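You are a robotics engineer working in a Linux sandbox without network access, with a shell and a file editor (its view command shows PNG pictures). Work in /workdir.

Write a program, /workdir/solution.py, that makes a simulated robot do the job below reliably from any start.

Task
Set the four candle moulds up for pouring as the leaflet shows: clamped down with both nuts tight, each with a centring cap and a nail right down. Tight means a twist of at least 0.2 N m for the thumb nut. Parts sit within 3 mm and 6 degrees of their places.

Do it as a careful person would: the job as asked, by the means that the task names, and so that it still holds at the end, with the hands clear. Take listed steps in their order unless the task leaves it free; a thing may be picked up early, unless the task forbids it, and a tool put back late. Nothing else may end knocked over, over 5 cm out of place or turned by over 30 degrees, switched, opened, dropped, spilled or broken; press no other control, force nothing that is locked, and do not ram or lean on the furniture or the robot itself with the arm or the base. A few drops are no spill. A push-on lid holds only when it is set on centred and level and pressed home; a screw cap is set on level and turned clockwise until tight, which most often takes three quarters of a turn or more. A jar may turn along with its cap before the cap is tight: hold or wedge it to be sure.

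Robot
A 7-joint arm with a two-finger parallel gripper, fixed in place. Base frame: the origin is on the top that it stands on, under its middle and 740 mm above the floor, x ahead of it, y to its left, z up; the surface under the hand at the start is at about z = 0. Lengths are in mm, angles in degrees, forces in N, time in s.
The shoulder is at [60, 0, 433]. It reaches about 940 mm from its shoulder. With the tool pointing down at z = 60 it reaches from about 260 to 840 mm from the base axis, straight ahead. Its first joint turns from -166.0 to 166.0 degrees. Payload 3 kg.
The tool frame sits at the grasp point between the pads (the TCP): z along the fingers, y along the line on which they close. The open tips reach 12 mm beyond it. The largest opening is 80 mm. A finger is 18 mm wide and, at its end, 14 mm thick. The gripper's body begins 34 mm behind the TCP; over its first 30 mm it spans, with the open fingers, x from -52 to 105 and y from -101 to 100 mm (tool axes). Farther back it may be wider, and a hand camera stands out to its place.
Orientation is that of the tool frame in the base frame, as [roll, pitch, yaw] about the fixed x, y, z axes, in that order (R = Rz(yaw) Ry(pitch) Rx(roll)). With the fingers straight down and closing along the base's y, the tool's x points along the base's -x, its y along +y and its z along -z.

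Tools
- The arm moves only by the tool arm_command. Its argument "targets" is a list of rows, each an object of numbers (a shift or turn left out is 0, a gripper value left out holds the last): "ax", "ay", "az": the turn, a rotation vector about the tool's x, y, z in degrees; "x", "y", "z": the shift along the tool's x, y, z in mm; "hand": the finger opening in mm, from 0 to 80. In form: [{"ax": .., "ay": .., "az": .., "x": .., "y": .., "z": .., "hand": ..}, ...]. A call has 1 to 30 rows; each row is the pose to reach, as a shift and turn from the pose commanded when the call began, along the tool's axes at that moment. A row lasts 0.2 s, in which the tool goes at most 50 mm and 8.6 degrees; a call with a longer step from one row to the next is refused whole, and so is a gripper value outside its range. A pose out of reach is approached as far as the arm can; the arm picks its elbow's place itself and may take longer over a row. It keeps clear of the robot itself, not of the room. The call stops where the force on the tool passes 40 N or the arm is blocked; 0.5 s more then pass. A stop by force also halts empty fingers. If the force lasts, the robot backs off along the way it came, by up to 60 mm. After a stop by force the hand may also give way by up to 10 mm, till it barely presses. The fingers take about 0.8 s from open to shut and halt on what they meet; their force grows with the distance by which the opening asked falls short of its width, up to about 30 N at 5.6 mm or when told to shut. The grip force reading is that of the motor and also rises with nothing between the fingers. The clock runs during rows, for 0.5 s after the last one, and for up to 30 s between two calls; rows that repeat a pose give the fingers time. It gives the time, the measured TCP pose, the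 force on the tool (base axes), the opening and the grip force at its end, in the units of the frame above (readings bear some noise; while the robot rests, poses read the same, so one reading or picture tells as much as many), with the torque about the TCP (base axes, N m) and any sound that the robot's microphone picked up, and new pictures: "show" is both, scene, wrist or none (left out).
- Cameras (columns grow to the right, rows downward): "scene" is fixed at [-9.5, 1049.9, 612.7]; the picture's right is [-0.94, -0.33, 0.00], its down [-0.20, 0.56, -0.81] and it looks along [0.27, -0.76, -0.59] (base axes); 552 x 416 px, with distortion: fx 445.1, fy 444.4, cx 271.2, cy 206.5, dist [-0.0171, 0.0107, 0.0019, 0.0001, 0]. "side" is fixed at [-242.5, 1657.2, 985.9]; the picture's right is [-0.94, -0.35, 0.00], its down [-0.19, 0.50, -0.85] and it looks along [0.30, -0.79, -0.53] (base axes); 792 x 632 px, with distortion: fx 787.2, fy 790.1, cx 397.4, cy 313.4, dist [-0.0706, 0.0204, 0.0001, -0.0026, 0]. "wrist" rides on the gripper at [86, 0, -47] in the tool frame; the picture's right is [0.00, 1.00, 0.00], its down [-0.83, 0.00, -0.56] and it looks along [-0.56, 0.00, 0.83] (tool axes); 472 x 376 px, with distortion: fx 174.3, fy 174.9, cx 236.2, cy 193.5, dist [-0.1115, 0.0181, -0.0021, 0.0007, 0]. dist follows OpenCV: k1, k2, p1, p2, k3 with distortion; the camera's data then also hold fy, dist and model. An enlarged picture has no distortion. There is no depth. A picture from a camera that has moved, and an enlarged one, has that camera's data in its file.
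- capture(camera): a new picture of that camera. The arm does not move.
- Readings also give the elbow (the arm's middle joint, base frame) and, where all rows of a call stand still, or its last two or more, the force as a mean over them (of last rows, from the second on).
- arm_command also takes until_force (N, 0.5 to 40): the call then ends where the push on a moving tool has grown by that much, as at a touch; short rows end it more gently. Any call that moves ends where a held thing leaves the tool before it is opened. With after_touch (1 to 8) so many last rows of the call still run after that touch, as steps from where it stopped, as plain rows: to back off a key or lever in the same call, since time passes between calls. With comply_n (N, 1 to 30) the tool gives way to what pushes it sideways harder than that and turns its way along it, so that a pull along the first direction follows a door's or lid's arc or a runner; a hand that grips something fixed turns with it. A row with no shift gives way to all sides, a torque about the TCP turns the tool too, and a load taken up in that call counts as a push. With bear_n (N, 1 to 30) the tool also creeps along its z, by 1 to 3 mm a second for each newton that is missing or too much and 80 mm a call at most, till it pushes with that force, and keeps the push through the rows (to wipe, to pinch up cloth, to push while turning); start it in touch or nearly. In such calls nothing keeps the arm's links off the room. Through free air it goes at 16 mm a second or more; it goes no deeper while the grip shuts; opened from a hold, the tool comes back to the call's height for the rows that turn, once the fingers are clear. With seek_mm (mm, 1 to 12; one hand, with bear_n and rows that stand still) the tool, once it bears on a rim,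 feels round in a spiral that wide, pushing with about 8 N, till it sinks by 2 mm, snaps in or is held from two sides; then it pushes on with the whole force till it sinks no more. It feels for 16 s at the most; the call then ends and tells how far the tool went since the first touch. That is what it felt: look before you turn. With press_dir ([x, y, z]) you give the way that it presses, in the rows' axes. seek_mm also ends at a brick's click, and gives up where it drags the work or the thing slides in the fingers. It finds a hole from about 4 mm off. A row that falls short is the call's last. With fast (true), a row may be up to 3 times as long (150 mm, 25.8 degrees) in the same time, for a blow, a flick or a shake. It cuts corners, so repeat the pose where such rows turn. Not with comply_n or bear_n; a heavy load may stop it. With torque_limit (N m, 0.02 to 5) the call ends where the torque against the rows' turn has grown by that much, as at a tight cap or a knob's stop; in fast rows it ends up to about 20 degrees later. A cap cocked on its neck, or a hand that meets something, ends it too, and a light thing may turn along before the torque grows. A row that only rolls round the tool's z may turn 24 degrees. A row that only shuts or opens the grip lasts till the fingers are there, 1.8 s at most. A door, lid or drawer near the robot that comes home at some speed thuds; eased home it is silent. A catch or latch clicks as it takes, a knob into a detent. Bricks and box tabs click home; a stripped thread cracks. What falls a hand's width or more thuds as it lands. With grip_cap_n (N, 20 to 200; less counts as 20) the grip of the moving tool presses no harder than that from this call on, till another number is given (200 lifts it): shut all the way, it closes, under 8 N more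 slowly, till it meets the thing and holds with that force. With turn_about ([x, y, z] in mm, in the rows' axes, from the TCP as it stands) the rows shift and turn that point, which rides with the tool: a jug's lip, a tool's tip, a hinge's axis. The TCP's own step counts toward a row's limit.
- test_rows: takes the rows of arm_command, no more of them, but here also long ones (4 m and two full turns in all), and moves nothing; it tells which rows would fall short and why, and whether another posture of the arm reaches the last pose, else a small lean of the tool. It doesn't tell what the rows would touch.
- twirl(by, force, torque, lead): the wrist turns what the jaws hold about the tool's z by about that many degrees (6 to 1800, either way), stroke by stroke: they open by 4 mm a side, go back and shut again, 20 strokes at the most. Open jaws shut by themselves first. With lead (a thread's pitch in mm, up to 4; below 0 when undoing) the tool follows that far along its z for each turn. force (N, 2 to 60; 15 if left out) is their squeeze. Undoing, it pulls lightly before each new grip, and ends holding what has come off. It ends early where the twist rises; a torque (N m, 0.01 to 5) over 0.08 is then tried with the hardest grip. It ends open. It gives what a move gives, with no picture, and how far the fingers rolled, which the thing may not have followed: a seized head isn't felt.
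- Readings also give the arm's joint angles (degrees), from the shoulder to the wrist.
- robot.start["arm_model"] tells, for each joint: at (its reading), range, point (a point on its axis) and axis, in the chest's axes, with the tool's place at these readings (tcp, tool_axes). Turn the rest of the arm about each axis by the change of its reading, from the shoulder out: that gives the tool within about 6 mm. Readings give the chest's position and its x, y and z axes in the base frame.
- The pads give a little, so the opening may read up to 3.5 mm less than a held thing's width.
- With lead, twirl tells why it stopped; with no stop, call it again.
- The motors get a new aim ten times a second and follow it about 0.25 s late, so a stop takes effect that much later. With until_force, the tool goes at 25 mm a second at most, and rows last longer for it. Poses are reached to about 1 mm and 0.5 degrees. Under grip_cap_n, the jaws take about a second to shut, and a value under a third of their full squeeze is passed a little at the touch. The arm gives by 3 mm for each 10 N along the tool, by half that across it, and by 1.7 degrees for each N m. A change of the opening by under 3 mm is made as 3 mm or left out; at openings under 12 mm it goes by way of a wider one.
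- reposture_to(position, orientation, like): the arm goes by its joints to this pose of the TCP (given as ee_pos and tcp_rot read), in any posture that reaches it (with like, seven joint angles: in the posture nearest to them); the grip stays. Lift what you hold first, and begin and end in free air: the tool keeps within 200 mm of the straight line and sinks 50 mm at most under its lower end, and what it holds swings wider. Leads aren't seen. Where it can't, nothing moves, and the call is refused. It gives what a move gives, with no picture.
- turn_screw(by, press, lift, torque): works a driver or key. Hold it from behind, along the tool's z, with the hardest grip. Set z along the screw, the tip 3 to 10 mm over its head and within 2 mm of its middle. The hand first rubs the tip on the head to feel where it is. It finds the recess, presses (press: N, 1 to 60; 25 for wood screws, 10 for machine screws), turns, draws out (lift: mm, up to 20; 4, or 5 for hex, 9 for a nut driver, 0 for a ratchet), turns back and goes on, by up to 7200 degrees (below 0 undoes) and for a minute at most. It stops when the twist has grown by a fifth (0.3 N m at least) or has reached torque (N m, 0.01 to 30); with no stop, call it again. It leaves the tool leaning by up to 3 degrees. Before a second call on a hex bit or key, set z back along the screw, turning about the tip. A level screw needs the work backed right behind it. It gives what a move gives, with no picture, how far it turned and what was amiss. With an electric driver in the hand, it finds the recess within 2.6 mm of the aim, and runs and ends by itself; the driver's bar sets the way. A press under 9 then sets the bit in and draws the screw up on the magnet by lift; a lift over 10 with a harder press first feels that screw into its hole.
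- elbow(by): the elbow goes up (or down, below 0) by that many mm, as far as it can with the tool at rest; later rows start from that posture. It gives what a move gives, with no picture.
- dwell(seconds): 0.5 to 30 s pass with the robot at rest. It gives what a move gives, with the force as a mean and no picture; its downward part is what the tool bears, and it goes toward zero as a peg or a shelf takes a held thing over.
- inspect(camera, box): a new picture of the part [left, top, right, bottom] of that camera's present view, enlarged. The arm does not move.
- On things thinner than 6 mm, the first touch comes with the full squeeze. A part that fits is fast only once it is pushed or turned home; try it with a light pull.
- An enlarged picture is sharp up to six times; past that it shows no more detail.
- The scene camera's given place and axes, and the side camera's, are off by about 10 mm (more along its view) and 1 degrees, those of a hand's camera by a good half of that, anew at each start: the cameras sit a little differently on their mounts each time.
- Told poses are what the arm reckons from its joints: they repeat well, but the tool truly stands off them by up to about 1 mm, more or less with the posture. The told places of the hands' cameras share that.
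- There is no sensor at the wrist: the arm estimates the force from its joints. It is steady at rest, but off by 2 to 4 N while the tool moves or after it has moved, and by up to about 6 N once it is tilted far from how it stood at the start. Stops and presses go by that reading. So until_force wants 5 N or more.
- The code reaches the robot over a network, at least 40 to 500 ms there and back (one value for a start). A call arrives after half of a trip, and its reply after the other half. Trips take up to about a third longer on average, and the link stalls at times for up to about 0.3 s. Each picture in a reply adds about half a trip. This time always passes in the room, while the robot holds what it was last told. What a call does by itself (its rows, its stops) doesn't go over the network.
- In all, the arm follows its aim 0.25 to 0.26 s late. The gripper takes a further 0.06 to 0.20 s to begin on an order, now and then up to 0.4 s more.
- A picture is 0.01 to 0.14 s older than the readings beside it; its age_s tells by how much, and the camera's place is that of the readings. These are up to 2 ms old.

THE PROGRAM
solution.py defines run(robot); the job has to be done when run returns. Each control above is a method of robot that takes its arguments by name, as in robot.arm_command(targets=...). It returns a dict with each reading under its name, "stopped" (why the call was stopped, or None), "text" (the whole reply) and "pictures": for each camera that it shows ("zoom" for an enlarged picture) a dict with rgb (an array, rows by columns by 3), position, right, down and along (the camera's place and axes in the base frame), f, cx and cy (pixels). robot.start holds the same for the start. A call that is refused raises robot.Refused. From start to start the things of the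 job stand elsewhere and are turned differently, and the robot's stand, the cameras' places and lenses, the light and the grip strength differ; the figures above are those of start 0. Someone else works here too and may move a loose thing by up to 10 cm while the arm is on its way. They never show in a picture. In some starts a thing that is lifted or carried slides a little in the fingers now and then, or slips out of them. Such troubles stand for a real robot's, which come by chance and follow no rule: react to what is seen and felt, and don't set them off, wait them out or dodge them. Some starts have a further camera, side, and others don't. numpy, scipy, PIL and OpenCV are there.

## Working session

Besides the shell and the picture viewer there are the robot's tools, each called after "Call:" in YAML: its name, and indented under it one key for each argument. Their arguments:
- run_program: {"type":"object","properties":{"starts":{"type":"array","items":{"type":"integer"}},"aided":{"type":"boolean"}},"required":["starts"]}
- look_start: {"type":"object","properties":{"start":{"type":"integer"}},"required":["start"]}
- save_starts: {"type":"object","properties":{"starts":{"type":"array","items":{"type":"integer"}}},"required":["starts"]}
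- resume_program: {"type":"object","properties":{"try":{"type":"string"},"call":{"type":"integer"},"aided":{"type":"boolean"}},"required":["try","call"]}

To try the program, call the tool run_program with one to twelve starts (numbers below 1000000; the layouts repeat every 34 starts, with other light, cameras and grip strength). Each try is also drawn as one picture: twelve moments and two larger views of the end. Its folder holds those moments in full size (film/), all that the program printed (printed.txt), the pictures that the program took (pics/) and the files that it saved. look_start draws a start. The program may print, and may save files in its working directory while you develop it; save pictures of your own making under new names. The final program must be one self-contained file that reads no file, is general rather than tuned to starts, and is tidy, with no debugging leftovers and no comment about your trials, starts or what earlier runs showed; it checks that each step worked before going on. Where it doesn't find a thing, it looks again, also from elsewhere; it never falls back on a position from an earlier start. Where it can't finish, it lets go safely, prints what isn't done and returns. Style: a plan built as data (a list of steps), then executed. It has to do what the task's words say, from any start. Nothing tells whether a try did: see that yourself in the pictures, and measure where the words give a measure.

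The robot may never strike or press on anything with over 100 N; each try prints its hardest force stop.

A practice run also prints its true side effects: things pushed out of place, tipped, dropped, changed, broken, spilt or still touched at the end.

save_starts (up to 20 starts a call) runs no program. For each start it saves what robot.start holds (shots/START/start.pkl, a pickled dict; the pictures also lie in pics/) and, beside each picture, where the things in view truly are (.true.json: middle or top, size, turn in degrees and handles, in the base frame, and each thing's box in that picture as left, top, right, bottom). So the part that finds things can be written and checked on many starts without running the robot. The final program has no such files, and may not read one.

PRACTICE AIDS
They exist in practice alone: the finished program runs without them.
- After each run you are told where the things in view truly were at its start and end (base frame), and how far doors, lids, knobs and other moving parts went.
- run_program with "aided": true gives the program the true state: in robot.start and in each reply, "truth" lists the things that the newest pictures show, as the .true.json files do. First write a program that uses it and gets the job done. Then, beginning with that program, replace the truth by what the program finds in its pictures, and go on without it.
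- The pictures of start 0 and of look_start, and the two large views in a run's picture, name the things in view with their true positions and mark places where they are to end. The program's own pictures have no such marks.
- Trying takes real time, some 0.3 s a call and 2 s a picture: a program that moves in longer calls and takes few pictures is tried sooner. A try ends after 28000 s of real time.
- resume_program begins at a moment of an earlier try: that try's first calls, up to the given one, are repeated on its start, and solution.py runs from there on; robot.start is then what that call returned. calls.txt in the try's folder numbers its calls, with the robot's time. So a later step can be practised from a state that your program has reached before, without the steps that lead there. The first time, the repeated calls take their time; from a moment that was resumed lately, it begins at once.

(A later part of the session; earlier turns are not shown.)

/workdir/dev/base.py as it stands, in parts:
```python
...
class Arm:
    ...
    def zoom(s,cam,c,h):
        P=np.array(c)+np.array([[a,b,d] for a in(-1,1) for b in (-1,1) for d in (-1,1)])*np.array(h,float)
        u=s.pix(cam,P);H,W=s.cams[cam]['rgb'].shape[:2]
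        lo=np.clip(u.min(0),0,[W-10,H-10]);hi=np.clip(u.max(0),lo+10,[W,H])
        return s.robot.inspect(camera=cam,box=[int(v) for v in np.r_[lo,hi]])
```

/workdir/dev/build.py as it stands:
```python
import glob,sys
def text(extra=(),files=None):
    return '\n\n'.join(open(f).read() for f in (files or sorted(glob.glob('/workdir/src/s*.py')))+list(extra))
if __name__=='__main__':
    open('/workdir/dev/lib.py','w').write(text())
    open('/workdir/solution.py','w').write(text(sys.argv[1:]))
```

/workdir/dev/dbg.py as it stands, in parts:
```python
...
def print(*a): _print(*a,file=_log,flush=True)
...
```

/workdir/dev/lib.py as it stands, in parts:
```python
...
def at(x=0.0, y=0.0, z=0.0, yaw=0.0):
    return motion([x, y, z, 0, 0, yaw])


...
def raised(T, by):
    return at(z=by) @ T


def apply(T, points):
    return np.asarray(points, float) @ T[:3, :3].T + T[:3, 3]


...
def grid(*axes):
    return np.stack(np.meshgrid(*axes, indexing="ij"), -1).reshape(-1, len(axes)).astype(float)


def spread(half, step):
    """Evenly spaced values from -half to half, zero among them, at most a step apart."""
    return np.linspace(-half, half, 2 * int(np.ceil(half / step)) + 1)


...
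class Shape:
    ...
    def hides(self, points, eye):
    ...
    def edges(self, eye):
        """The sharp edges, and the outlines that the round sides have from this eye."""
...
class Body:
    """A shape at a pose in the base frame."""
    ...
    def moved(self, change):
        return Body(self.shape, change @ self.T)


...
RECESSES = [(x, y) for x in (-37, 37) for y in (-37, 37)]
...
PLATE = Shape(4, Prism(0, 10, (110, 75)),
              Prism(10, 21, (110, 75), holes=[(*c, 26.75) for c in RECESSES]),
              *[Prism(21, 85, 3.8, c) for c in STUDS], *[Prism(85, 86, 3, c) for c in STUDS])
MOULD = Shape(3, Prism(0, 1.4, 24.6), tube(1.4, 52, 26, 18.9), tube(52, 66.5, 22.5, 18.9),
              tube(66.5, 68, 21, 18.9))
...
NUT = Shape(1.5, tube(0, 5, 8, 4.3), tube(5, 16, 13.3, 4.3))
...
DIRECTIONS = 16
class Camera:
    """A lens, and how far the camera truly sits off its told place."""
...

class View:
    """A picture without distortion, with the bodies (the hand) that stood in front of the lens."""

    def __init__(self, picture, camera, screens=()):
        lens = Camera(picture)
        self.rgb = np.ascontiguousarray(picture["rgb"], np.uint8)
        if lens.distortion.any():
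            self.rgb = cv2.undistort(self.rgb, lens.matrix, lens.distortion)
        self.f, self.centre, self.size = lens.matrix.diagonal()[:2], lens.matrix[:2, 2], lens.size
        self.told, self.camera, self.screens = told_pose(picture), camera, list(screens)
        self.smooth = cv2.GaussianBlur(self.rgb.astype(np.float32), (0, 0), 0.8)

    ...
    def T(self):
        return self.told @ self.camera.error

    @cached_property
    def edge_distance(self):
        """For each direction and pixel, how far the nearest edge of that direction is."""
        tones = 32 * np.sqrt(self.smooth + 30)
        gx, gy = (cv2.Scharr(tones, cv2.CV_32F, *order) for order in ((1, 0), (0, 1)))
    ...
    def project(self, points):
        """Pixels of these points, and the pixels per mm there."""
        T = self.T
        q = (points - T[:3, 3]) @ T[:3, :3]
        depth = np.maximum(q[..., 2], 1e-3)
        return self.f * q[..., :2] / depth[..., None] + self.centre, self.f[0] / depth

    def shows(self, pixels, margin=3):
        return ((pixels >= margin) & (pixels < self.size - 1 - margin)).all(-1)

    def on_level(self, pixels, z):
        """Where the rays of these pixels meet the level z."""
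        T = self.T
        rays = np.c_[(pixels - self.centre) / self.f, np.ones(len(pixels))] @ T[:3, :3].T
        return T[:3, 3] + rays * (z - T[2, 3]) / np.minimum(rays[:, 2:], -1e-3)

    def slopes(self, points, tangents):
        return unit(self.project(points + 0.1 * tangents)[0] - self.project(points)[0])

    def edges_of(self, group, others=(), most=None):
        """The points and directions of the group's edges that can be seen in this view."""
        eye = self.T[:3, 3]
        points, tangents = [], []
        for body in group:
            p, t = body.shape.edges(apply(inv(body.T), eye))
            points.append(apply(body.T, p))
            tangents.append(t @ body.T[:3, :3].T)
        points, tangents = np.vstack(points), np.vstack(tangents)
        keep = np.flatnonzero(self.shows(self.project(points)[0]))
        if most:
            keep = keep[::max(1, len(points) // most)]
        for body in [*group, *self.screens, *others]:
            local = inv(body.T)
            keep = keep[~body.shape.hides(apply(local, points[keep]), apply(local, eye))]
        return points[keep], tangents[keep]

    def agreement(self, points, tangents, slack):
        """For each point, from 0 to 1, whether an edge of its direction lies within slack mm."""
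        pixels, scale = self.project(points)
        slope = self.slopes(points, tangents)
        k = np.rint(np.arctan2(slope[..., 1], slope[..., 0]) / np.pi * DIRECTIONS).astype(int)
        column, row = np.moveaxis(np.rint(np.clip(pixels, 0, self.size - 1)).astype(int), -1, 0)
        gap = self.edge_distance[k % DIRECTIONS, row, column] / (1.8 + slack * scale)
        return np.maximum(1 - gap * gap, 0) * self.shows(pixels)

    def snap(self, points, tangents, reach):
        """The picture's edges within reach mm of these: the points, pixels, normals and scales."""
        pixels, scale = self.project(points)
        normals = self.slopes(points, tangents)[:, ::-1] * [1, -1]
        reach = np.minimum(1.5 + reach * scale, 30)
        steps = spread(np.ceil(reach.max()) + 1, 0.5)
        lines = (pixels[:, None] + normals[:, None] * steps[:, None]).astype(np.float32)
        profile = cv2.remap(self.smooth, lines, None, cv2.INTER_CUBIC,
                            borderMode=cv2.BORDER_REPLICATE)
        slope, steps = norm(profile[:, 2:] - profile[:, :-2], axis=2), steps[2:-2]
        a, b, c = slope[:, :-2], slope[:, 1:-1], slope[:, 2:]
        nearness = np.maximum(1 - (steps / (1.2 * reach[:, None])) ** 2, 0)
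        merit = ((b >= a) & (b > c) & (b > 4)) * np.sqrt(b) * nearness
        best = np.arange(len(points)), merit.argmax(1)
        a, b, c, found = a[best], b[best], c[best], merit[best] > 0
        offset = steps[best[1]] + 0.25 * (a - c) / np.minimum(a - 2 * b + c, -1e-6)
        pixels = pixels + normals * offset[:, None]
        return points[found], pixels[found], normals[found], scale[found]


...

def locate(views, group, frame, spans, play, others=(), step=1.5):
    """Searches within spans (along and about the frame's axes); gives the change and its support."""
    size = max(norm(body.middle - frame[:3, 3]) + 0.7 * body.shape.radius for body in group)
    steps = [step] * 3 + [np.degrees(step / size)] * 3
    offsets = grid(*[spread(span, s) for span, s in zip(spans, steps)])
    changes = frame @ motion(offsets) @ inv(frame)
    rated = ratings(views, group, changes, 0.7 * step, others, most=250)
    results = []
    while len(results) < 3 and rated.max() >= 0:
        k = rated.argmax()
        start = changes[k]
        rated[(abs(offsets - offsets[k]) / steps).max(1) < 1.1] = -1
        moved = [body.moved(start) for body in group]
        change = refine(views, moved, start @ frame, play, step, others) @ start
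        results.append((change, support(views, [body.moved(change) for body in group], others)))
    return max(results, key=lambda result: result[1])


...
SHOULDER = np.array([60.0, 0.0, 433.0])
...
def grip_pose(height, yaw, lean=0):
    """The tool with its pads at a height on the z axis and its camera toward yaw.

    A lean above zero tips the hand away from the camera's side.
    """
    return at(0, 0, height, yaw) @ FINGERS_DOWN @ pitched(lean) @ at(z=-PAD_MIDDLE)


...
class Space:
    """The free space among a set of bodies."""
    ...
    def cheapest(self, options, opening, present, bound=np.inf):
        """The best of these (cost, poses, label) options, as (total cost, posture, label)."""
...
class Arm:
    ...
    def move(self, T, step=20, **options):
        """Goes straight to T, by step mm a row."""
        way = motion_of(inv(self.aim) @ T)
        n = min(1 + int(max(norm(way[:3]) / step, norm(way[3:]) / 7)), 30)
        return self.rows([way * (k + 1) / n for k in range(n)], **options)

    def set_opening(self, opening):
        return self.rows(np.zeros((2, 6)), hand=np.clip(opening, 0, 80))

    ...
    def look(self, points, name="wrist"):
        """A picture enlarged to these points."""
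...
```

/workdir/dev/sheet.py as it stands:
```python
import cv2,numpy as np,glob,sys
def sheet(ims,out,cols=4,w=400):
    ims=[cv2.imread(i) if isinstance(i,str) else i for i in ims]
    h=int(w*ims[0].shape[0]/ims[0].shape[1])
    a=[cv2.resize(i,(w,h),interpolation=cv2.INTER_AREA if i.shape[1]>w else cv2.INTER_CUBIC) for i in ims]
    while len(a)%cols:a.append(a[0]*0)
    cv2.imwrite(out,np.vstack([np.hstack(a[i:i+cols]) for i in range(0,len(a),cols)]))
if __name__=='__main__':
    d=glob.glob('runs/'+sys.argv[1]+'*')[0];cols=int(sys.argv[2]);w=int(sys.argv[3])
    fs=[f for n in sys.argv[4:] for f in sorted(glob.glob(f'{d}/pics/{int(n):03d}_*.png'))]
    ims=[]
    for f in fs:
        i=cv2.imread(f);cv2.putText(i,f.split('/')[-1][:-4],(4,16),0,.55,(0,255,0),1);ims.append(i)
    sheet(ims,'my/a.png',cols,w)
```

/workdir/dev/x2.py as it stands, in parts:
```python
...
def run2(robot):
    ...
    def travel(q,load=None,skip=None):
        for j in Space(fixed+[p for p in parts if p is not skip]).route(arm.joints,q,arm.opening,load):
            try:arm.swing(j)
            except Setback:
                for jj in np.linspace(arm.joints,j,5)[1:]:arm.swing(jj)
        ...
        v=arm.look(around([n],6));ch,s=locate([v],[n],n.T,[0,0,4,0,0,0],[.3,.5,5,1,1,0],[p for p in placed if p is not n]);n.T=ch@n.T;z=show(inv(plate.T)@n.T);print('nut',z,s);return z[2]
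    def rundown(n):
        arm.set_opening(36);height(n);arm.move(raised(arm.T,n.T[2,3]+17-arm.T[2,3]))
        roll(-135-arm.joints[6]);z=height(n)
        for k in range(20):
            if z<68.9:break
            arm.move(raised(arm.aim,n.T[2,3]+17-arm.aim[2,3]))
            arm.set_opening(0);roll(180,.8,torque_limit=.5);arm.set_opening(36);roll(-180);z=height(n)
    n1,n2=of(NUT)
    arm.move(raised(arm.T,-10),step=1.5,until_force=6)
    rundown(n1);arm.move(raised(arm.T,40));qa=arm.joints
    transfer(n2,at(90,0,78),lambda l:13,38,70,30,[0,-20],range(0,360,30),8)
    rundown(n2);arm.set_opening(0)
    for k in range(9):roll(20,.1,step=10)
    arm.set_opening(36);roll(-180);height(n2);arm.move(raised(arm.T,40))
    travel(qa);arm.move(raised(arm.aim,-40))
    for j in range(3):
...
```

View /workdir/my/a.png

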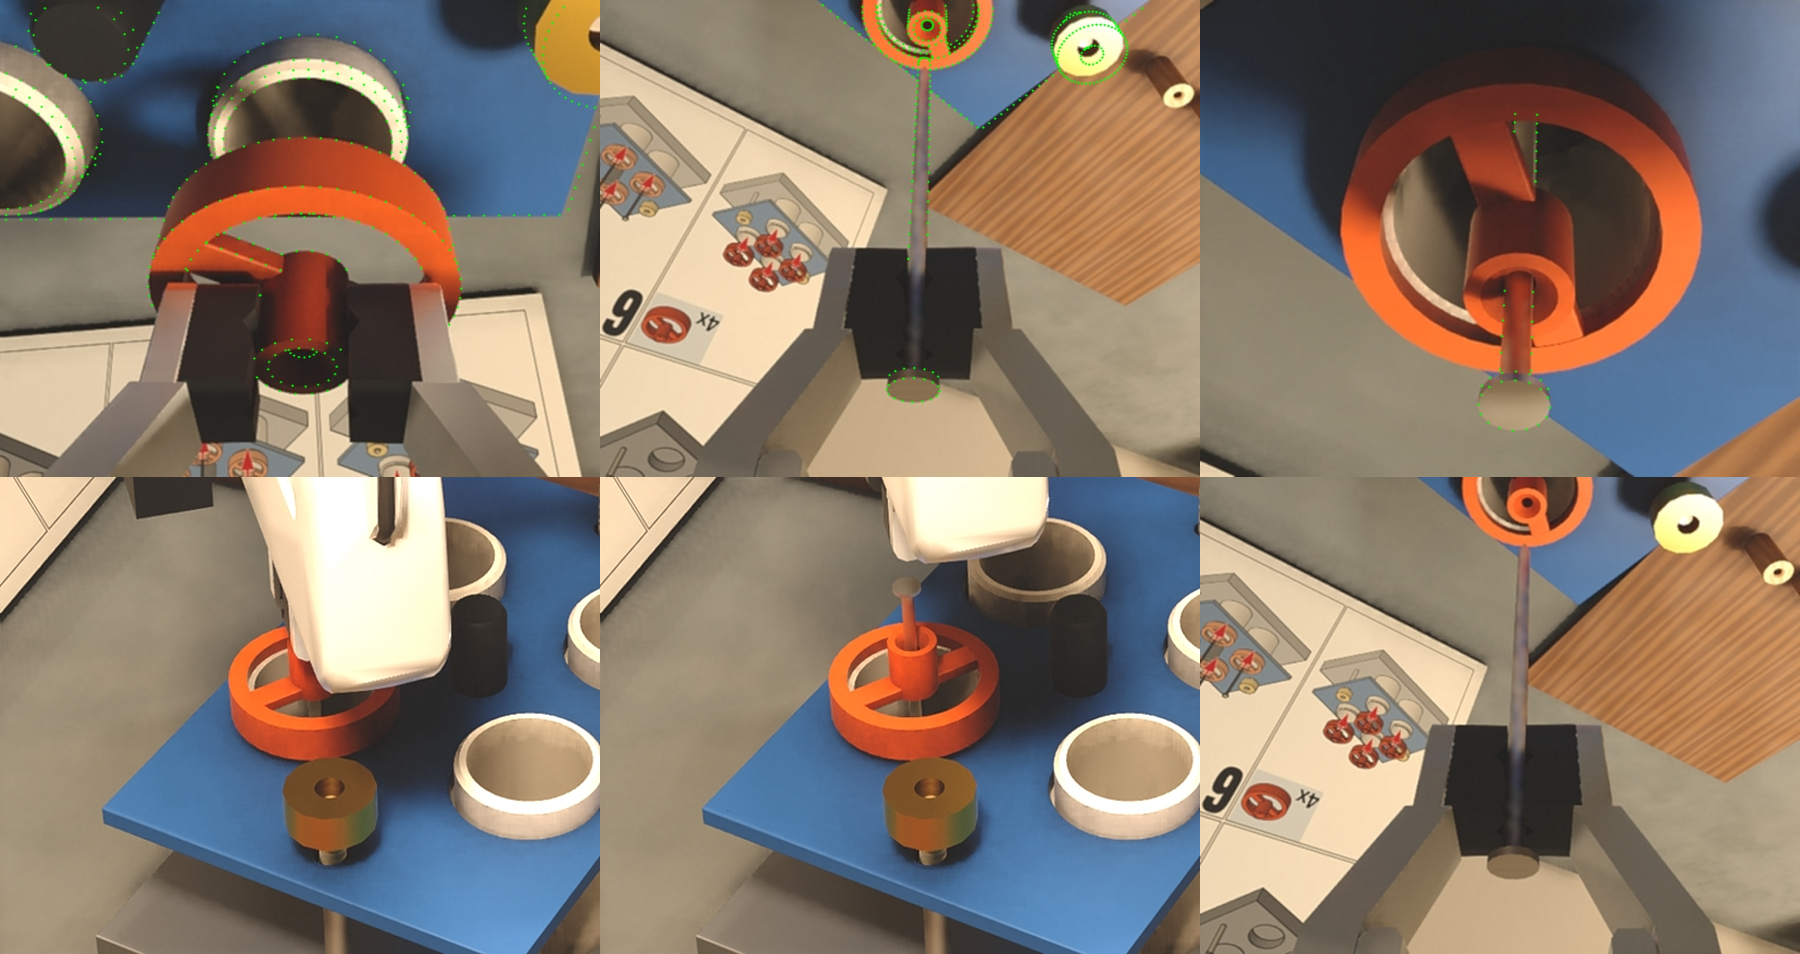

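```bash
cd /workdir && python3 - <<'E'
s=open('dev/x2.py').read()
i=s.index("    n1,n2=of(NUT)")
s=s[:i]+'''    arm.move(raised(arm.T,-10),step=1.5,until_force=6);arm.set_opening(36);arm.move(raised(arm.T,40));arm.set_opening(80)
    sp=Space(fixed+parts)
    for c in (RECESSES[1],RECESSES[2]):
      m=Body(MOULD,plate.T@at(*c,10))
      for lean,h in ((-30,150),):
        opts=[]
        for y in range(0,360,30):
            T=grip_pose(0,y,lean);cam=(T@arm.places['wrist']@arm.cameras['wrist'].error)[:3,3]
            T=at(*(m.T[:3,3]-cam)[:2],h-20)@T;opts.append((0,[T],0))
        travel(sp.cheapest(opts,80,arm.joints)[1]);arm.look(apply(m.T,[[0,0,4]]))
'''
open('dev/x4.py','w').write(s)
E
sed -i 's/((-30,150),)/((10,150),)/' dev/x4.py; python3 dev/build.py dev/dbg.py dev/x4.py
```

```text
(no output)
```

Call:
resume_program:
  try: "006_start0"
  call: 102
  aided: true

```text
start 0: the program ran to its end; ended at 158 s after 11 calls; force stops 0; side effects: none; picture: runs/009_start0/film.png
truly, at the start (base frame, mm): cooling plate middle [257.0, 368.0, 43.0], turned -98.0 degrees; single mould middle [297.0, 179.0, 43.0], turned -91.0 degrees; centring cap middle [202.0, 182.0, 21.0], turned -91.0 degrees; long nail middle [274.0, 688.0, 59.0], turned -90.0 degrees; single mould middle [311.0, 97.0, 43.0], turned -7.0 degrees; centring cap middle [200.0, 100.0, 21.0], turned -91.0 degrees; long nail middle [274.0, 643.0, 59.0], turned -90.0 degrees; single mould middle [392.0, 177.0, 43.0], turned -91.0 degrees; centring cap middle [198.0, 18.0, 21.0], turned -91.0 degrees; long nail middle [274.0, 598.0, 59.0], turned -90.0 degrees; single mould middle [390.0, 95.0, 43.0], turned -91.0 degrees; centring cap middle [293.0, 15.0, 21.0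], turned -91.0 degrees; long nail middle [274.0, 553.0, 59.0], turned -90.0 degrees; clamp plate middle [382.0, 620.0, 25.0], turned -90.0 degrees; thumb nut middle [201.0, 686.0, 17.0], turned -119.0 degrees; thumb nut middle [212.0, 575.0, 17.0], turned -90.0 degrees
truly, at the end (base frame, mm): cooling plate middle [257.0, 368.0, 43.0], turned -98.0 degrees; single mould middle [226.0, 410.0, 44.0], turned -69.0 degrees; centring cap middle [202.0, 182.0, 21.0], turned -91.0 degrees; long nail middle [274.0, 688.0, 59.0], turned -90.0 degrees; single mould middle [299.0, 399.0, 44.0], turned 82.0 degrees; centring cap middle [200.0, 100.0, 21.0], turned -91.0 degrees; long nail middle [274.0, 643.0, 59.0], turned -90.0 degrees; single mould middle [216.0, 336.0, 44.0], turned -70.0 degrees; centring cap middle [198.0, 18.0, 21.0], turned -91.0 degrees; long nail middle [274.0, 598.0, 59.0], turned -90.0 degrees; single mould middle [288.0, 326.0, 44.0], turned -39.0 degrees; centring cap middle [293.0, 15.0, 21.0], turned -91.0 degrees; long nail middle [274.0, 553.0, 59.0], turned -90.0 degrees; clamp plate middle [257.0, 367.0, 78.0], turned -98.0 degrees; thumb nut middle [270.0, 457.0, 83.0], turned -90.0 degrees; thumb nut middle [212.0, 575.0, 17.0], turned -90.0 degrees
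```

```bash
cd /workdir && tail -3 runs/009_start0/log.txt | cut -c1-200; python3 - <<'E'
import sys,glob,cv2,numpy as np;sys.path.insert(0,'dev')
from sheet import sheet
fs=sorted(glob.glob('runs/009_start0/pics/*zoom.png'))[1:]
ims=[(255*(cv2.imread(f)/255.)**.5).astype(np.uint8) for f in fs]
sheet(ims,'my/a.png',2,500)
E
```

```text
#4 arm_c {'to': [0.0, 0.0, 0.0, 0.0, 0.0, 0.0, 80.0]} t 155.3 [268.7, 456.3, 131.4] e [0.2, -0.2, -0.5] F [1.9, 1.7, 1.2] w 79.7 0.0    
#5 repos {'dq': [-2, 0, 2, 0, -2, 0, 1]} t 156.6 [375.0, 394.7, 133.5] e [0.0, -0.1, 0.5] F [-1.3, 1.6, 1.7] w 79.7 0.0 [48, 28, 2, 130, 13, 30, 38]   
#7 repos {'dq': [0, 0, 0, 0, 0, 0, 0]} t 157.9 [283.1, 371.1, 132.9] e [-0.2, 0.4, -0.1] F [1.3, 1.3, 0.7] w 79.7 0.1 [47, 22, 10, 143, 2, 25, 25]   
```

View /workdir/my/a.png

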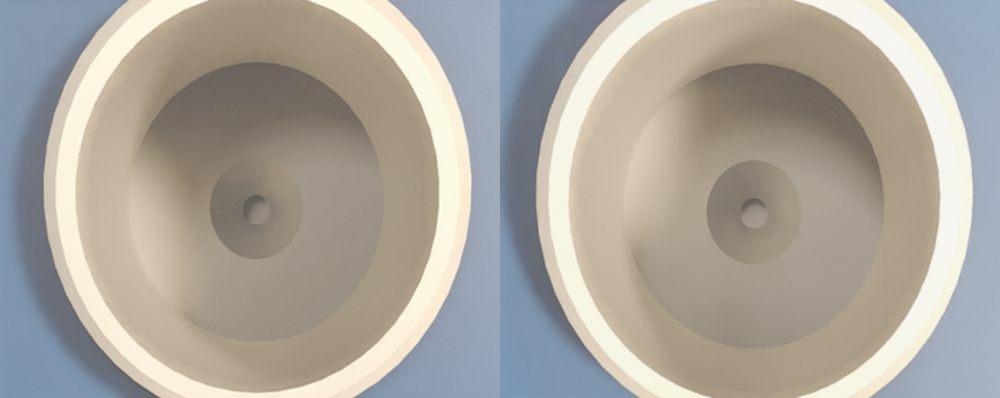

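```bash
cd /workdir && python3 -c "
import cv2;i=cv2.imread('runs/008_start0/film.png');print(i.shape);h=i.shape[0];cv2.imwrite('my/a.png',i[int(h*.58):])"; ls runs/008_start0/film | tr '\n' ' '; python3 -c "
import json;d=json.load(open('shots/0/pics/000_scene.true.json'));print(type(d), d.keys() if isinstance(d,dict) else '');print(str(d)[:700])"
```

```text
(1000, 1280, 3)
00_149s.png 01_150s.png 02_150s.png 03_161s.png 04_170s.png 05_179s.png 06_179s.png 07_190s.png 08_201s.png 09_210s.png 10_210s.png 11_210s.png <class 'dict'> dict_keys(['time_s', 'things'])
{'time_s': 0.0, 'things': [{'name': 'cooling plate', 'centre': [257.0, 368.0, 43.0], 'size': [220.0, 150.0, 86.0], 'yaw': -98.0, 'tilt': 0, 'foot_top_z': [0.0, 86.0], 'box': [201, 178, 313, 277]}, {'name': 'single mould', 'centre': [297.0, 179.0, 43.0], 'size': [52.0, 52.0, 68.0], 'yaw': -91.0, 'tilt': 0, 'foot_top_z': [9.0, 77.0], 'box': [261, 151, 283, 185]}, {'name': 'centring cap', 'centre': [202.0, 182.0, 21.0], 'size': [52.0, 52.0, 23.0], 'yaw': -91.0, 'tilt': 0, 'foot_top_z': [9.0, 32.0], 'box': [299, 178, 320, 194]}, {'name': 'long nail', 'centre': [274.0, 688.0, 59.0], 'size': [9.0, 8.0, 100.0], 'yaw': -90.0, 'tilt': 1, 'foot_top_z': [9.0, 109.0], 'box': [168, 306, 178, 339]}, {'nam
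```

View /workdir/my/a.png

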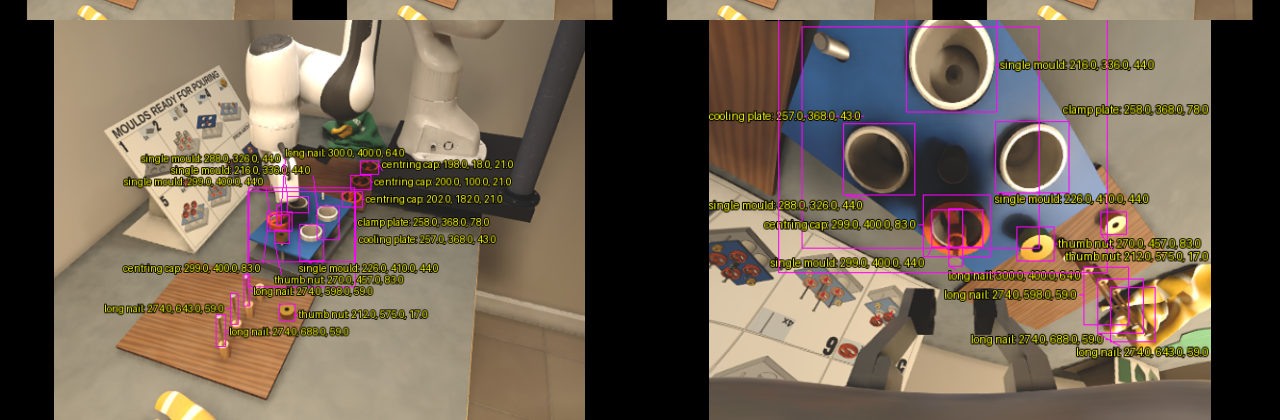

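```bash
cd /workdir && python3 - <<'E'
import sys,pickle,json,numpy as np;sys.path.insert(0,'dev')
from sheet import sheet
sheet([f'shots/{k}/pics/000_scene.png' for k in (1,2,3,6,8,11,17,21,23,27,30,33)],'my/a.png',4,480)
for k in range(34):
    s=pickle.load(open(f'shots/{k}/start.pkl','rb'));t=json.load(open(f'shots/{k}/pics/000_scene.true.json'))['things']
    p=[x for x in t if x['name']=='cooling plate'];c=[x for x in t if x['name']=='clamp plate']
    print(k,np.round(s['ee_pos']).astype(int),round(s['tcp_rot'][2]),len(s['pictures']),[(int(x['centre'][0]),int(x['centre'][1]),int(x['yaw'])) for x in p+c],len(t),end=' | ' if k%2==0 else '\n')
E
```

```text
0 [507 237 343] 180 3 [(257, 368, -98), (382, 620, -90)] 16 | 1 [ 541 -144  248] -180 3 [(436, 89, -133), (715, 173, -136)] 16
2 [-88 324 345] -180 3 [(244, 261, -98), (382, 520, -90)] 16 | 3 [482 174 285] 180 3 [(271, 260, -14), (382, 518, -92)] 16
4 [135 435 330] -180 3 [(242, 352, -83), (382, 613, -88)] 16 | 5 [468 128 277] 180 3 [(424, 76, -134), (714, 171, -133)] 16
6 [269 332 298] 180 3 [(239, 245, -91), (382, 520, -90)] 16 | 7 [136 401 338] -180 3 [(244, 265, -84), (384, 531, -87)] 16
8 [486 277 320] -180 3 [(243, 304, -88), (382, 570, -90)] 16 | 9 [448 334 339] -180 3 [(260, 210, -90), (383, 473, -92)] 16
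10 [-58 534 248] 180 3 [(252, 272, -88), (382, 520, -90)] 16 | 11 [113 529 264] 180 3 [(262, 158, -90), (388, 394, -87)] 16
12 [382 400 294] -180 3 [(242, 253, -87), (382, 513, -92)] 16 | 13 [227 469 340] -180 3 [(264, 294, -93), (382, 570, -90)] 16
14 [ 424 -132  352] 180 3 [(264, -195, 173), (520, -332, 180)] 16 | 15 [ 59 514 322] 180 3 [(247, 265, -80), (382, 520, -90)] 16
16 [158 423 275] -180 3 [(253, 263, -96), (382, 520, -90)] 16 | 17 [289 411 295] -180 3 [(250, 169, -98), (382, 420, -90)] 16
18 [  5 397 246] 180 3 [(239, 264, -82), (382, 520, -90)] 16 | 19 [185 407 336] -180 3 [(260, 260, -90), (382, 520, -90)] 16
20 [480  75 329] 180 3 [(394, -16, -129), (640, 92, -134)] 16 | 21 [355 430 282] 180 3 [(257, 261, -89), (425, 571, -178)] 16
22 [-51 407 319] -180 3 [(247, 257, -102), (381, 515, -90)] 16 | 23 [423 352 284] 180 3 [(245, 257, -92), (382, 520, -90)] 16
24 [ 12 402 274] -180 3 [(256, 262, -100), (382, 520, -90)] 16 | 25 [ 93 471 268] -180 3 [(242, 202, -81), (382, 470, -90)] 16
26 [489 -70 325] -180 3 [(415, 81, -133), (709, 168, -135)] 16 | 27 [203 395 255] 180 3 [(262, 264, -82), (382, 520, -90)] 16
28 [534 -78 258] -180 3 [(373, 10, -133), (638, 97, -135)] 16 | 29 [264 407 295] -180 3 [(250, 364, -93), (385, 627, -91)] 16
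30 [168 456 348] 180 3 [(260, 356, -96), (381, 635, -89)] 16 | 31 [ 52 411 347] 180 3 [(276, 197, 97), (386, 458, -91)] 16
32 [ 264 -450  327] 180 3 [(224, -243, 177), (470, -382, 180)] 16 | 33 [448 147 268] 180 3 [(269, -244, 91), (523, -336, -179)] 16
```

View /workdir/my/a.png

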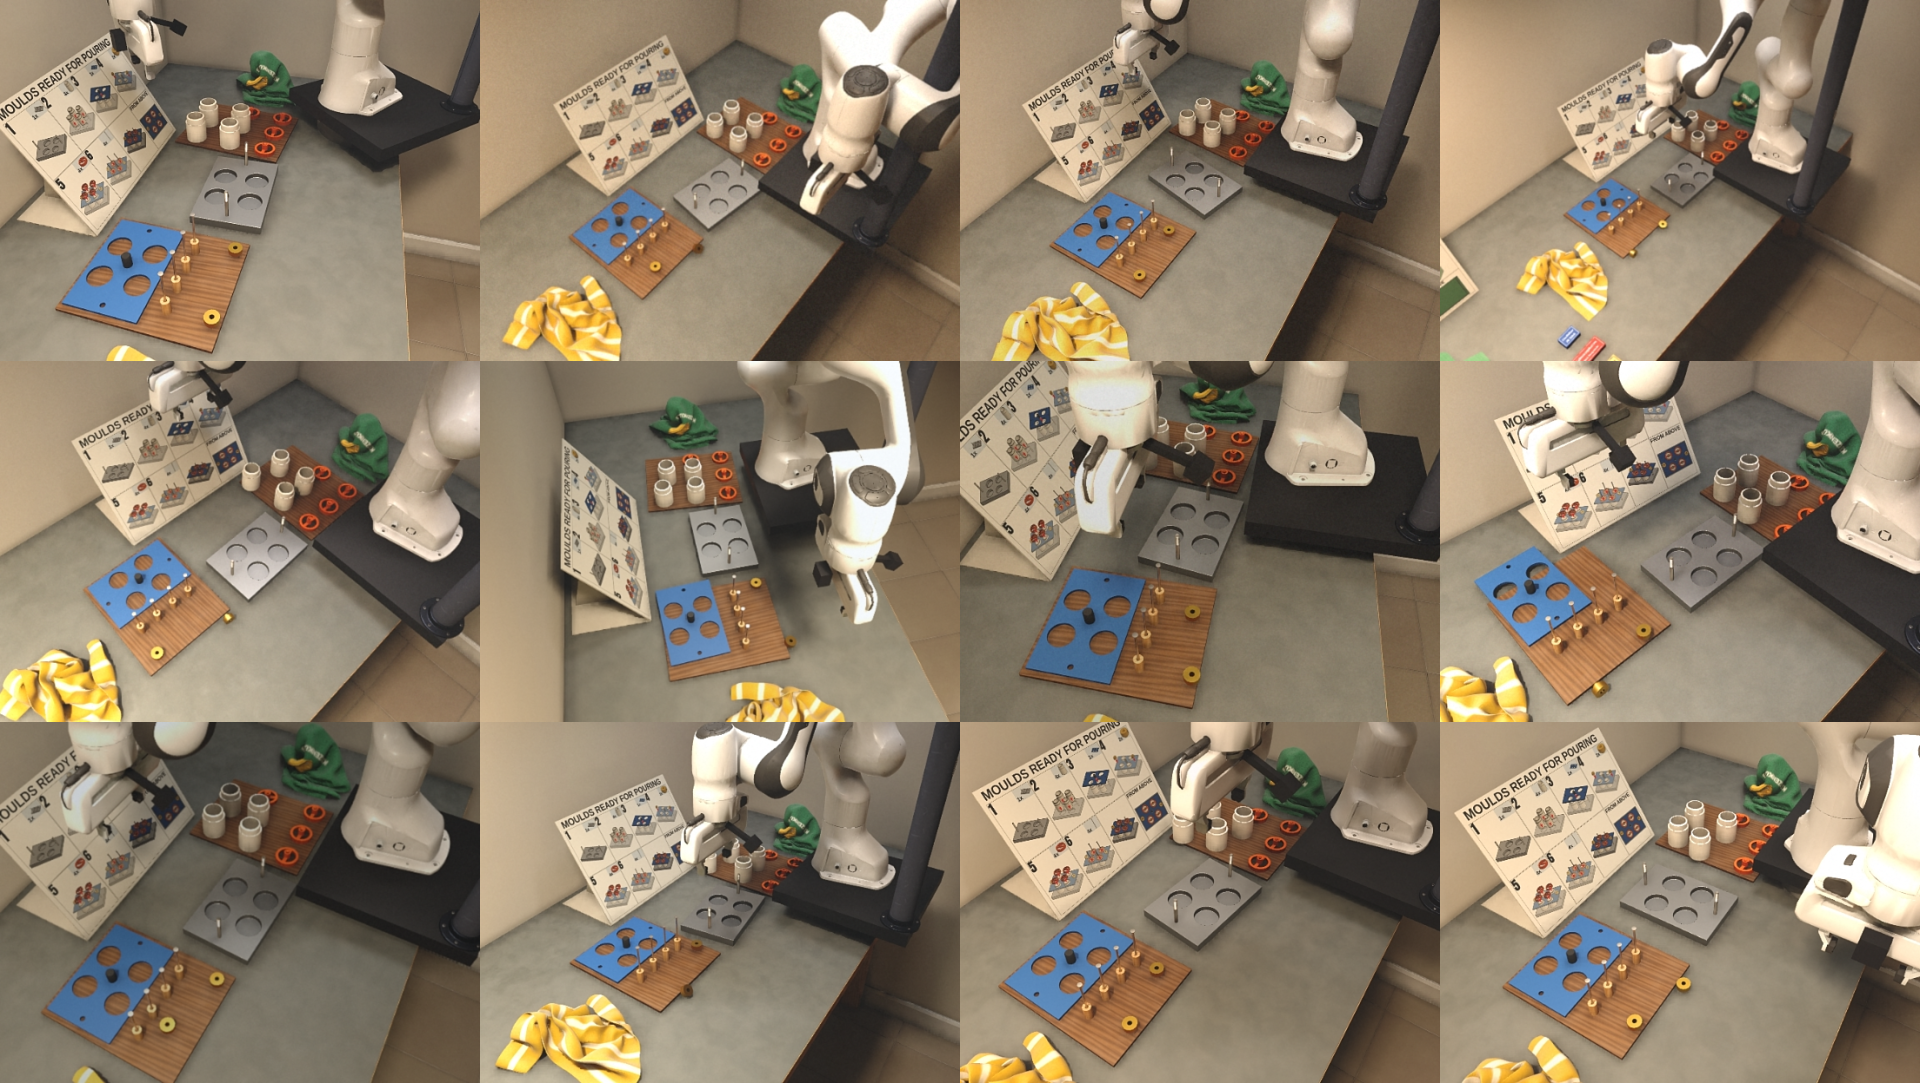

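```bash
cd /workdir && python3 - <<'E'
s=open('src/s3_vision.py').read()
a=s.index('    def edges_of(self');b=s.index('    def snap(self')
s=s[:a]+'''    def edges_of(self, group, others=(), most=None):
        """The points and directions of the group's edges that can be seen in this view."""
        points, tangents = visible_edges(group, self.eye, [*self.screens, *others], most)
        shown = self.shows(self.project(points)[0])
        return points[shown], tangents[shown]

    def sectors(self, points, tangents):
        dx, dy = np.moveaxis(self.slopes(points, tangents), -1, 0)
        return np.rint(np.arctan2(dy, dx) / np.pi * DIRECTIONS).astype(int) % DIRECTIONS

    def agreement(self, points, tangents, slack):
        """For each point, from 0 to 1, whether an edge of its direction lies within slack mm."""
        pixels, scale = self.project(points)
        column, row = np.moveaxis(np.rint(np.clip(pixels, 0, self.size - 1)).astype(int), -1, 0)
        gap = self.edge_distance[self.sectors(points, tangents), row, column]
        return np.maximum(1 - (gap / (1.8 + slack * scale)) ** 2, 0) * self.shows(pixels)

    def scan(self, group, rests, spots, step):
        """Ratings and poses that stand out when the group, in each rest, is put on each spot."""
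        pixels, scale = self.project(spots)
        shown = self.shows(pixels)
        if not shown.any():
            return []
        spots, slack = spots[shown], 1.5 + 0.7 * step * np.median(scale[shown])
        maps = np.maximum(1 - (self.edge_distance / np.float32(slack)) ** 2, 0)
        maps -= 0.7 * np.array([cv2.blur(layer, (int(10 * slack),) * 2) for layer in maps])
        maps[:, [0, -1]] = maps[:, :, [0, -1]] = 0
        to_pixels = self.T[:3, :3] @ self.matrix.T
        tiles = np.unique((spots - spots.min(0)) // (40 * step), axis=0, return_inverse=True)[1]
        found = []
        for tile in range(tiles.max() + 1):
            here = spots[tiles.ravel() == tile]
            middle, rated = here.mean(0), []
            shifts = np.float32((here - middle) @ to_pixels).T[:, None]
            for rest in rests:
                bodies = [body.moved(at(*middle) @ rest) for body in group]
                points, tangents = visible_edges(bodies, self.eye, most=140)
                u, v, depth = np.float32((points - self.eye) @ to_pixels).T[..., None] + shifts
                column, row = (np.clip(a / depth + 0.5, 0, int(n) - 1).astype(np.int32)
                               for a, n in zip((u, v), self.size))
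                rated.append(maps[self.sectors(points, tangents)[:, None], row, column].mean(0))
            best, rated = np.argmax(rated, 0), np.max(rated, 0)
            found += [(rated[k], at(*here[k]) @ rests[best[k]])
                      for k in peaks(rated, here, 6 * step, 4)]
        return found

'''+s[b:]
s=s.replace('''class View:''','''def visible_edges(group, eye, screens=(), most=None):
    """The points and directions of the group's edges that nothing hides from the eye."""
    points, tangents = [], []
    for body in group:
        p, t = body.shape.edges(apply(inv(body.T), eye))
        points.append(apply(body.T, p))
        tangents.append(t @ body.T[:3, :3].T)
    points, tangents = np.vstack(points), np.vstack(tangents)
    keep = np.arange(0, len(points), max(1, len(points) // most) if most else 1)
    for body in [*group, *screens]:
        local = inv(body.T)
        keep = keep[~body.shape.hides(apply(local, points[keep]), apply(local, eye))]
    return points[keep], tangents[keep]


def peaks(rated, places, apart, most):
    """The indices of the best rated places, no two of them nearer than apart."""
    rated, found = np.array(rated, float), []
    while len(found) < most and np.isfinite(rated).any():
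        found.append(rated.argmax())
        rated[norm(places - places[found[-1]], axis=1) < apart] = -np.inf
    return found


class View:''')
s=s.replace('''        self.f, self.centre, self.size = lens.matrix.diagonal()[:2], lens.matrix[:2, 2], lens.size
''','''        self.matrix, self.size = lens.matrix, lens.size
''')
s=s.replace('''        return self.told @ self.camera.error
''','''        return self.told @ self.camera.error

    @property
    def eye(self):
        return self.T[:3, 3]
''')
s=s.replace('''        q = (points - T[:3, 3]) @ T[:3, :3]
        depth = np.maximum(q[..., 2], 1e-3)
        return self.f * q[..., :2] / depth[..., None] + self.centre, self.f[0] / depth
''','''        q = (points - T[:3, 3]) @ (T[:3, :3] @ self.matrix.T)
        depth = np.maximum(q[..., 2], 1e-3)
        return q[..., :2] / depth[..., None], self.matrix[0, 0] / depth
''')
a=s.index('    def on_level(');b=s.index('    def slopes(')
s=s[:a]+s[b:]
a=s.index('    results = []\n    while len(results)');b=s.index('        moved = [body.moved(start)')
s=s[:a]+'''    results = []
    for start in changes[peaks(rated, offsets / steps, 1.9, tries)]:
'''+s[b:]
s=s.replace('others=(), step=1.5):','others=(), step=1.5, tries=3):')
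open('src/s3_vision.py','w').write(s)
E
python3 dev/build.py dev/dbg.py dev/x4.py
cat > dev/t_anchor.py <<'E'
import sys,pickle,json,time;sys.path.insert(0,'dev')
from lib import *
np.set_printoptions(precision=2,suppress=True)
spots=grid(spread(900,7),spread(900,7),[0]);r=norm(spots[:,:2]-SHOULDER[:2],axis=1);spots=spots[(r>150)&(r<850)]
for k in map(int,sys.argv[1:]):
    s=pickle.load(open(f'shots/{k}/start.pkl','rb'));t=json.load(open(f'shots/{k}/pics/000_scene.true.json'))['things']
    p=[x for x in t if x['name']=='cooling plate'][0];out=[]
    for n in ('scene','wrist','side'):
        t0=time.time();pic=s['pictures'][n];v=View(pic,Camera(pic))
        f=v.scan([Body(PLATE,np.eye(4))],[at(yaw=y) for y in range(0,180,6)],spots,7)
        ks=peaks([a for a,b in f],np.array([b[:3,3] for a,b in f]),60,3)
        res=[]
        for i in ks:
            T=f[i][1];ch,sup=locate([v],[Body(PLATE,T)],T,[6,6,0,0,0,3],[8,8,15,1,1,4],step=3,tries=1)
            res.append('%.2f/%.2f/%d'%(f[i][0],sup,norm(T[:2,3]-p['centre'][:2])))
        out.append(' '.join(res[:2])+' %.0fs'%(time.time()-t0))
    print(k,' | '.join(out),flush=True)
E
export OMP_NUM_THREADS=1 OPENBLAS_NUM_THREADS=1; (python3 dev/t_anchor.py $(seq 0 16) > my/o1.txt 2>&1 & python3 dev/t_anchor.py $(seq 17 33) > my/o2.txt 2>&1; wait); cat my/o1.txt my/o2.txt
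```

```text
0 0.62/0.80/12 0.32/0.38/273 3s | 0.27/0.25/544 0.27/0.19/482 1s | 0.59/0.76/12 0.35/0.32/1130 4s
1 0.69/0.78/9 0.32/0.42/306 3s | 0.44/0.55/284 0.29/0.27/330 1s | 0.67/0.83/31 0.41/0.36/311 3s
2 0.61/0.79/35 0.35/0.37/311 3s | 0.49/0.61/7 0.35/0.42/288 2s | 0.62/0.83/28 0.44/0.46/322 3s
3 0.64/0.80/27 0.38/0.37/279 3s | 0.31/0.28/476 0.28/0.32/503 1s | 0.60/0.75/13 0.38/0.44/278 4s
4 0.66/0.76/9 0.43/0.51/307 3s | 0.58/0.79/11 0.36/0.36/291 2s | 0.61/0.75/14 0.34/0.37/310 3s
5 0.58/0.78/5 0.32/0.34/297 3s | 0.50/0.85/9 0.38/0.38/290 1s | 0.56/0.77/8 0.37/0.44/308 4s
6 0.56/0.70/12 0.39/0.38/313 3s | 0.52/0.79/1 0.43/0.44/304 1s | 0.69/0.77/12 0.33/0.33/316 3s
7 0.69/0.82/14 0.36/0.49/312 3s | 0.65/0.78/0 0.36/0.36/290 2s | 0.38/0.38/293 0.31/0.29/516 2s
8 0.59/0.82/6 0.36/0.40/326 2s | 0.29/0.26/637 0.27/0.29/504 1s | 0.64/0.83/4 0.40/0.33/299 4s
9 0.66/0.83/15 0.33/0.34/281 2s | 0.38/0.38/285 0.30/0.34/298 1s | 0.66/0.76/21 0.40/0.38/273 4s
10 0.66/0.80/10 0.34/0.33/277 2s | 0.35/0.51/10 0.30/0.29/296 2s | 0.60/0.74/30 0.40/0.33/284 4s
11 0.70/0.78/29 0.38/0.37/272 3s | 0.40/0.63/11 0.34/0.45/265 1s | 0.50/0.60/24 0.38/0.40/278 4s
12 0.56/0.84/24 0.37/0.46/309 2s | 0.39/0.40/298 0.29/0.31/709 1s | 0.54/0.70/5 0.40/0.38/295 4s
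13 0.55/0.72/19 0.37/0.44/291 2s | 0.52/0.70/8 0.33/0.39/297 1s | 0.57/0.75/14 0.36/0.40/310 4s
14 0.60/0.79/25 0.29/0.31/244 2s | 0.37/0.35/285 0.30/0.76/5 1s | 0.61/0.76/24 0.42/0.42/285 4s
15 0.64/0.80/7 0.49/0.45/295 2s | 0.50/0.66/7 0.41/0.44/289 2s | 0.39/0.39/267 0.31/0.35/305 3s
16 0.59/0.73/12 0.40/0.47/300 4s | 0.58/0.76/2 0.39/0.37/272 2s | 0.65/0.72/10 0.35/0.50/306 4s
17 0.62/0.80/13 0.34/0.35/292 2s | 0.42/0.33/279 0.38/0.81/6 1s | 0.53/0.68/21 0.41/0.45/286 4s
18 0.56/0.81/31 0.31/0.28/247 2s | 0.48/0.64/5 0.32/0.34/358 2s | 0.63/0.77/17 0.47/0.50/298 4s
19 0.57/0.77/33 0.39/0.41/268 3s | 0.61/0.77/18 0.33/0.31/266 1s | 0.64/0.82/2 0.36/0.37/281 3s
20 0.51/0.66/18 0.48/0.55/271 2s | 0.44/0.81/6 0.38/0.36/269 1s | 0.44/0.74/3 0.30/0.21/867 2s
21 0.63/0.78/16 0.34/0.36/360 2s | 0.57/0.78/11 0.33/0.34/355 1s | 0.60/0.80/8 0.39/0.39/357 4s
22 0.61/0.79/4 0.30/0.36/76 3s | 0.46/0.63/3 0.32/0.38/280 2s | 0.67/0.79/27 0.44/0.43/280 4s
23 0.64/0.80/11 0.33/0.27/267 2s | 0.29/0.33/287 0.28/0.29/585 1s | 0.58/0.73/20 0.36/0.40/287 4s
24 0.54/0.79/4 0.42/0.46/293 3s | 0.46/0.58/9 0.31/0.37/278 2s | 0.58/0.82/17 0.38/0.45/303 4s
25 0.60/0.84/15 0.36/0.40/313 3s | 0.45/0.48/307 0.44/0.69/7 2s | 0.47/0.72/14 0.32/0.33/149 2s
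26 0.62/0.81/27 0.41/0.46/318 3s | 0.58/0.79/5 0.41/0.44/291 1s | 0.60/0.79/11 0.41/0.45/315 4s
27 0.54/0.71/13 0.40/0.43/267 3s | 0.55/0.75/10 0.34/0.36/265 2s | 0.53/0.69/20 0.39/0.49/277 4s
28 0.50/0.82/46 0.28/0.35/174 3s | 0.37/0.44/267 0.28/0.33/324 1s | 0.61/0.77/10 0.37/0.41/282 4s
29 0.52/0.72/5 0.42/0.44/299 3s | 0.51/0.83/1 0.33/0.35/277 1s | 0.57/0.83/15 0.41/0.37/305 4s
30 0.64/0.85/18 0.30/0.34/295 2s | 0.64/0.79/8 0.33/0.36/302 2s | 0.63/0.78/1 0.40/0.38/308 4s
31 0.59/0.78/4 0.31/0.38/68 3s | 0.59/0.73/4 0.40/0.43/282 2s | 0.69/0.76/28 0.46/0.44/280 5s
32 0.57/0.68/7 0.35/0.40/277 2s | 0.55/0.78/5 0.48/0.49/277 1s | 0.58/0.77/5 0.46/0.48/283 3s
33 0.70/0.83/17 0.31/0.32/250 2s | 0.25/0.27/526 0.24/0.34/276 1s | 0.65/0.81/10 0.35/0.38/283 4s
```

```bash
cd /workdir && grep -h -B3 "twirl" runs/006_start0/printed.txt runs/006_start0/log.txt 2>/dev/null | cut -c1-520 | head -14; python3 - <<'E'
import json
for k in (2,6,8,11,18,27,33):
    t=json.load(open(f'/workdir/shots/{k}/pics/000_scene.true.json'))['things']
    print(k,[{a:b for a,b in x.items() if a not in('name','box')} for x in t if x['name']=='thumb nut' and x['centre'][2]!=17])
E
```

```text
#101 arm_c {'to': [0.9, 0.0, 17.5, -0.0, 0.2, 0.2]} t 146.2 [268.9, 456.4, 106.1] e [-0.0, -0.3, -0.4] F [0.8, 1.2, 1.2] w 24.6 30.0    
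#102 arm_c {'until_force': 7, 'to': [-0.0, -0.0, 10.0, -0.0, 0.0, 0.0]} t 147.5 [268.8, 456.7, 96.4] e [-0.1, -0.0, -0.1] F [0.8, 1.3, 0.9] w 24.6 29.9    
short [ 0.03 -0.08 -3.06  0.1   0.03  0.27]
#104 twirl {'by': 360, 'force': 15, 'torque': 0.3, 'lead': 1.25} t 175.9 [269.3, 456.8, 95.3] e  F [-0.1, 1.0, -1.1] w 38.7 0.0  [0.0, 0.02, -0.24]  ['fingers rolled: 360.0', 'strokes: 4']
#106 twirl {'by': 1500, 'force': 15, 'torque': 0.3, 'lead': 1.25} t 238.4 [269.1, 456.8, 91.5] e  F [0.3, 1.5, -0.1] w 38.7 0.1  [0.06, 0.02, -0.16]  ['fingers rolled: 1000.0', 'strokes: 7']
#108 twirl {'by': 1500, 'force': 15, 'torque': 0.3, 'lead': 1.25} t 299.8 [269.1, 456.8, 88.4] e  F [1.3, 0.8, 1.0] w 38.7 0.1  [0.01, 0.38, -0.04]  ['fingers rolled: 900.0', 'strokes: 6']
#110 twirl {'by': 1500, 'force': 15, 'torque': 0.3, 'lead': 1.25} t 354.9 [268.7, 456.7, 86.9] e  F [1.0, 1.2, 0.1] w 38.4 0.0  [-0.14, 0.32, 0.0] the twist at the wrist rose to the torque asked for ['fingers rolled: 448.0', 'strokes: 6', 'stopped: the twist at the wrist rose to the torque asked for']
2 [{'centre': [171.0, 442.0, 11.0], 'size': [27.0, 27.0, 16.0], 'yaw': -76.0, 'tilt': 48, 'foot_top_z': [-7.0, 30.0]}]
6 [{'centre': [166.0, 604.0, 13.0], 'size': [27.0, 27.0, 16.0], 'yaw': 96.0, 'tilt': 90, 'foot_top_z': [-5.0, 30.0]}, {'centre': [170.0, 458.0, 10.0], 'size': [27.0, 27.0, 16.0], 'yaw': 168.0, 'tilt': 14, 'foot_top_z': [-2.0, 21.0]}]
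8 [{'centre': [165.0, 475.0, 13.0], 'size': [27.0, 27.0, 16.0], 'yaw': 84.0, 'tilt': 90, 'foot_top_z': [-5.0, 30.0]}]
11 [{'centre': [170.0, 498.0, 10.0], 'size': [27.0, 27.0, 16.0], 'yaw': 28.0, 'tilt': 14, 'foot_top_z': [-2.0, 22.0]}]
18 [{'centre': [172.0, 590.0, 12.0], 'size': [27.0, 27.0, 16.0], 'yaw': 79.0, 'tilt': 54, 'foot_top_z': [-7.0, 31.0]}]
27 [{'centre': [170.0, 559.0, 11.0], 'size': [27.0, 27.0, 16.0], 'yaw': -24.0, 'tilt': 48, 'foot_top_z': [-7.0, 30.0]}]
33 [{'centre': [454.0, -121.0, 8.0], 'size': [27.0, 27.0, 16.0], 'yaw': -115.0, 'tilt': 0, 'foot_top_z': [0.0, 16.0]}]
```

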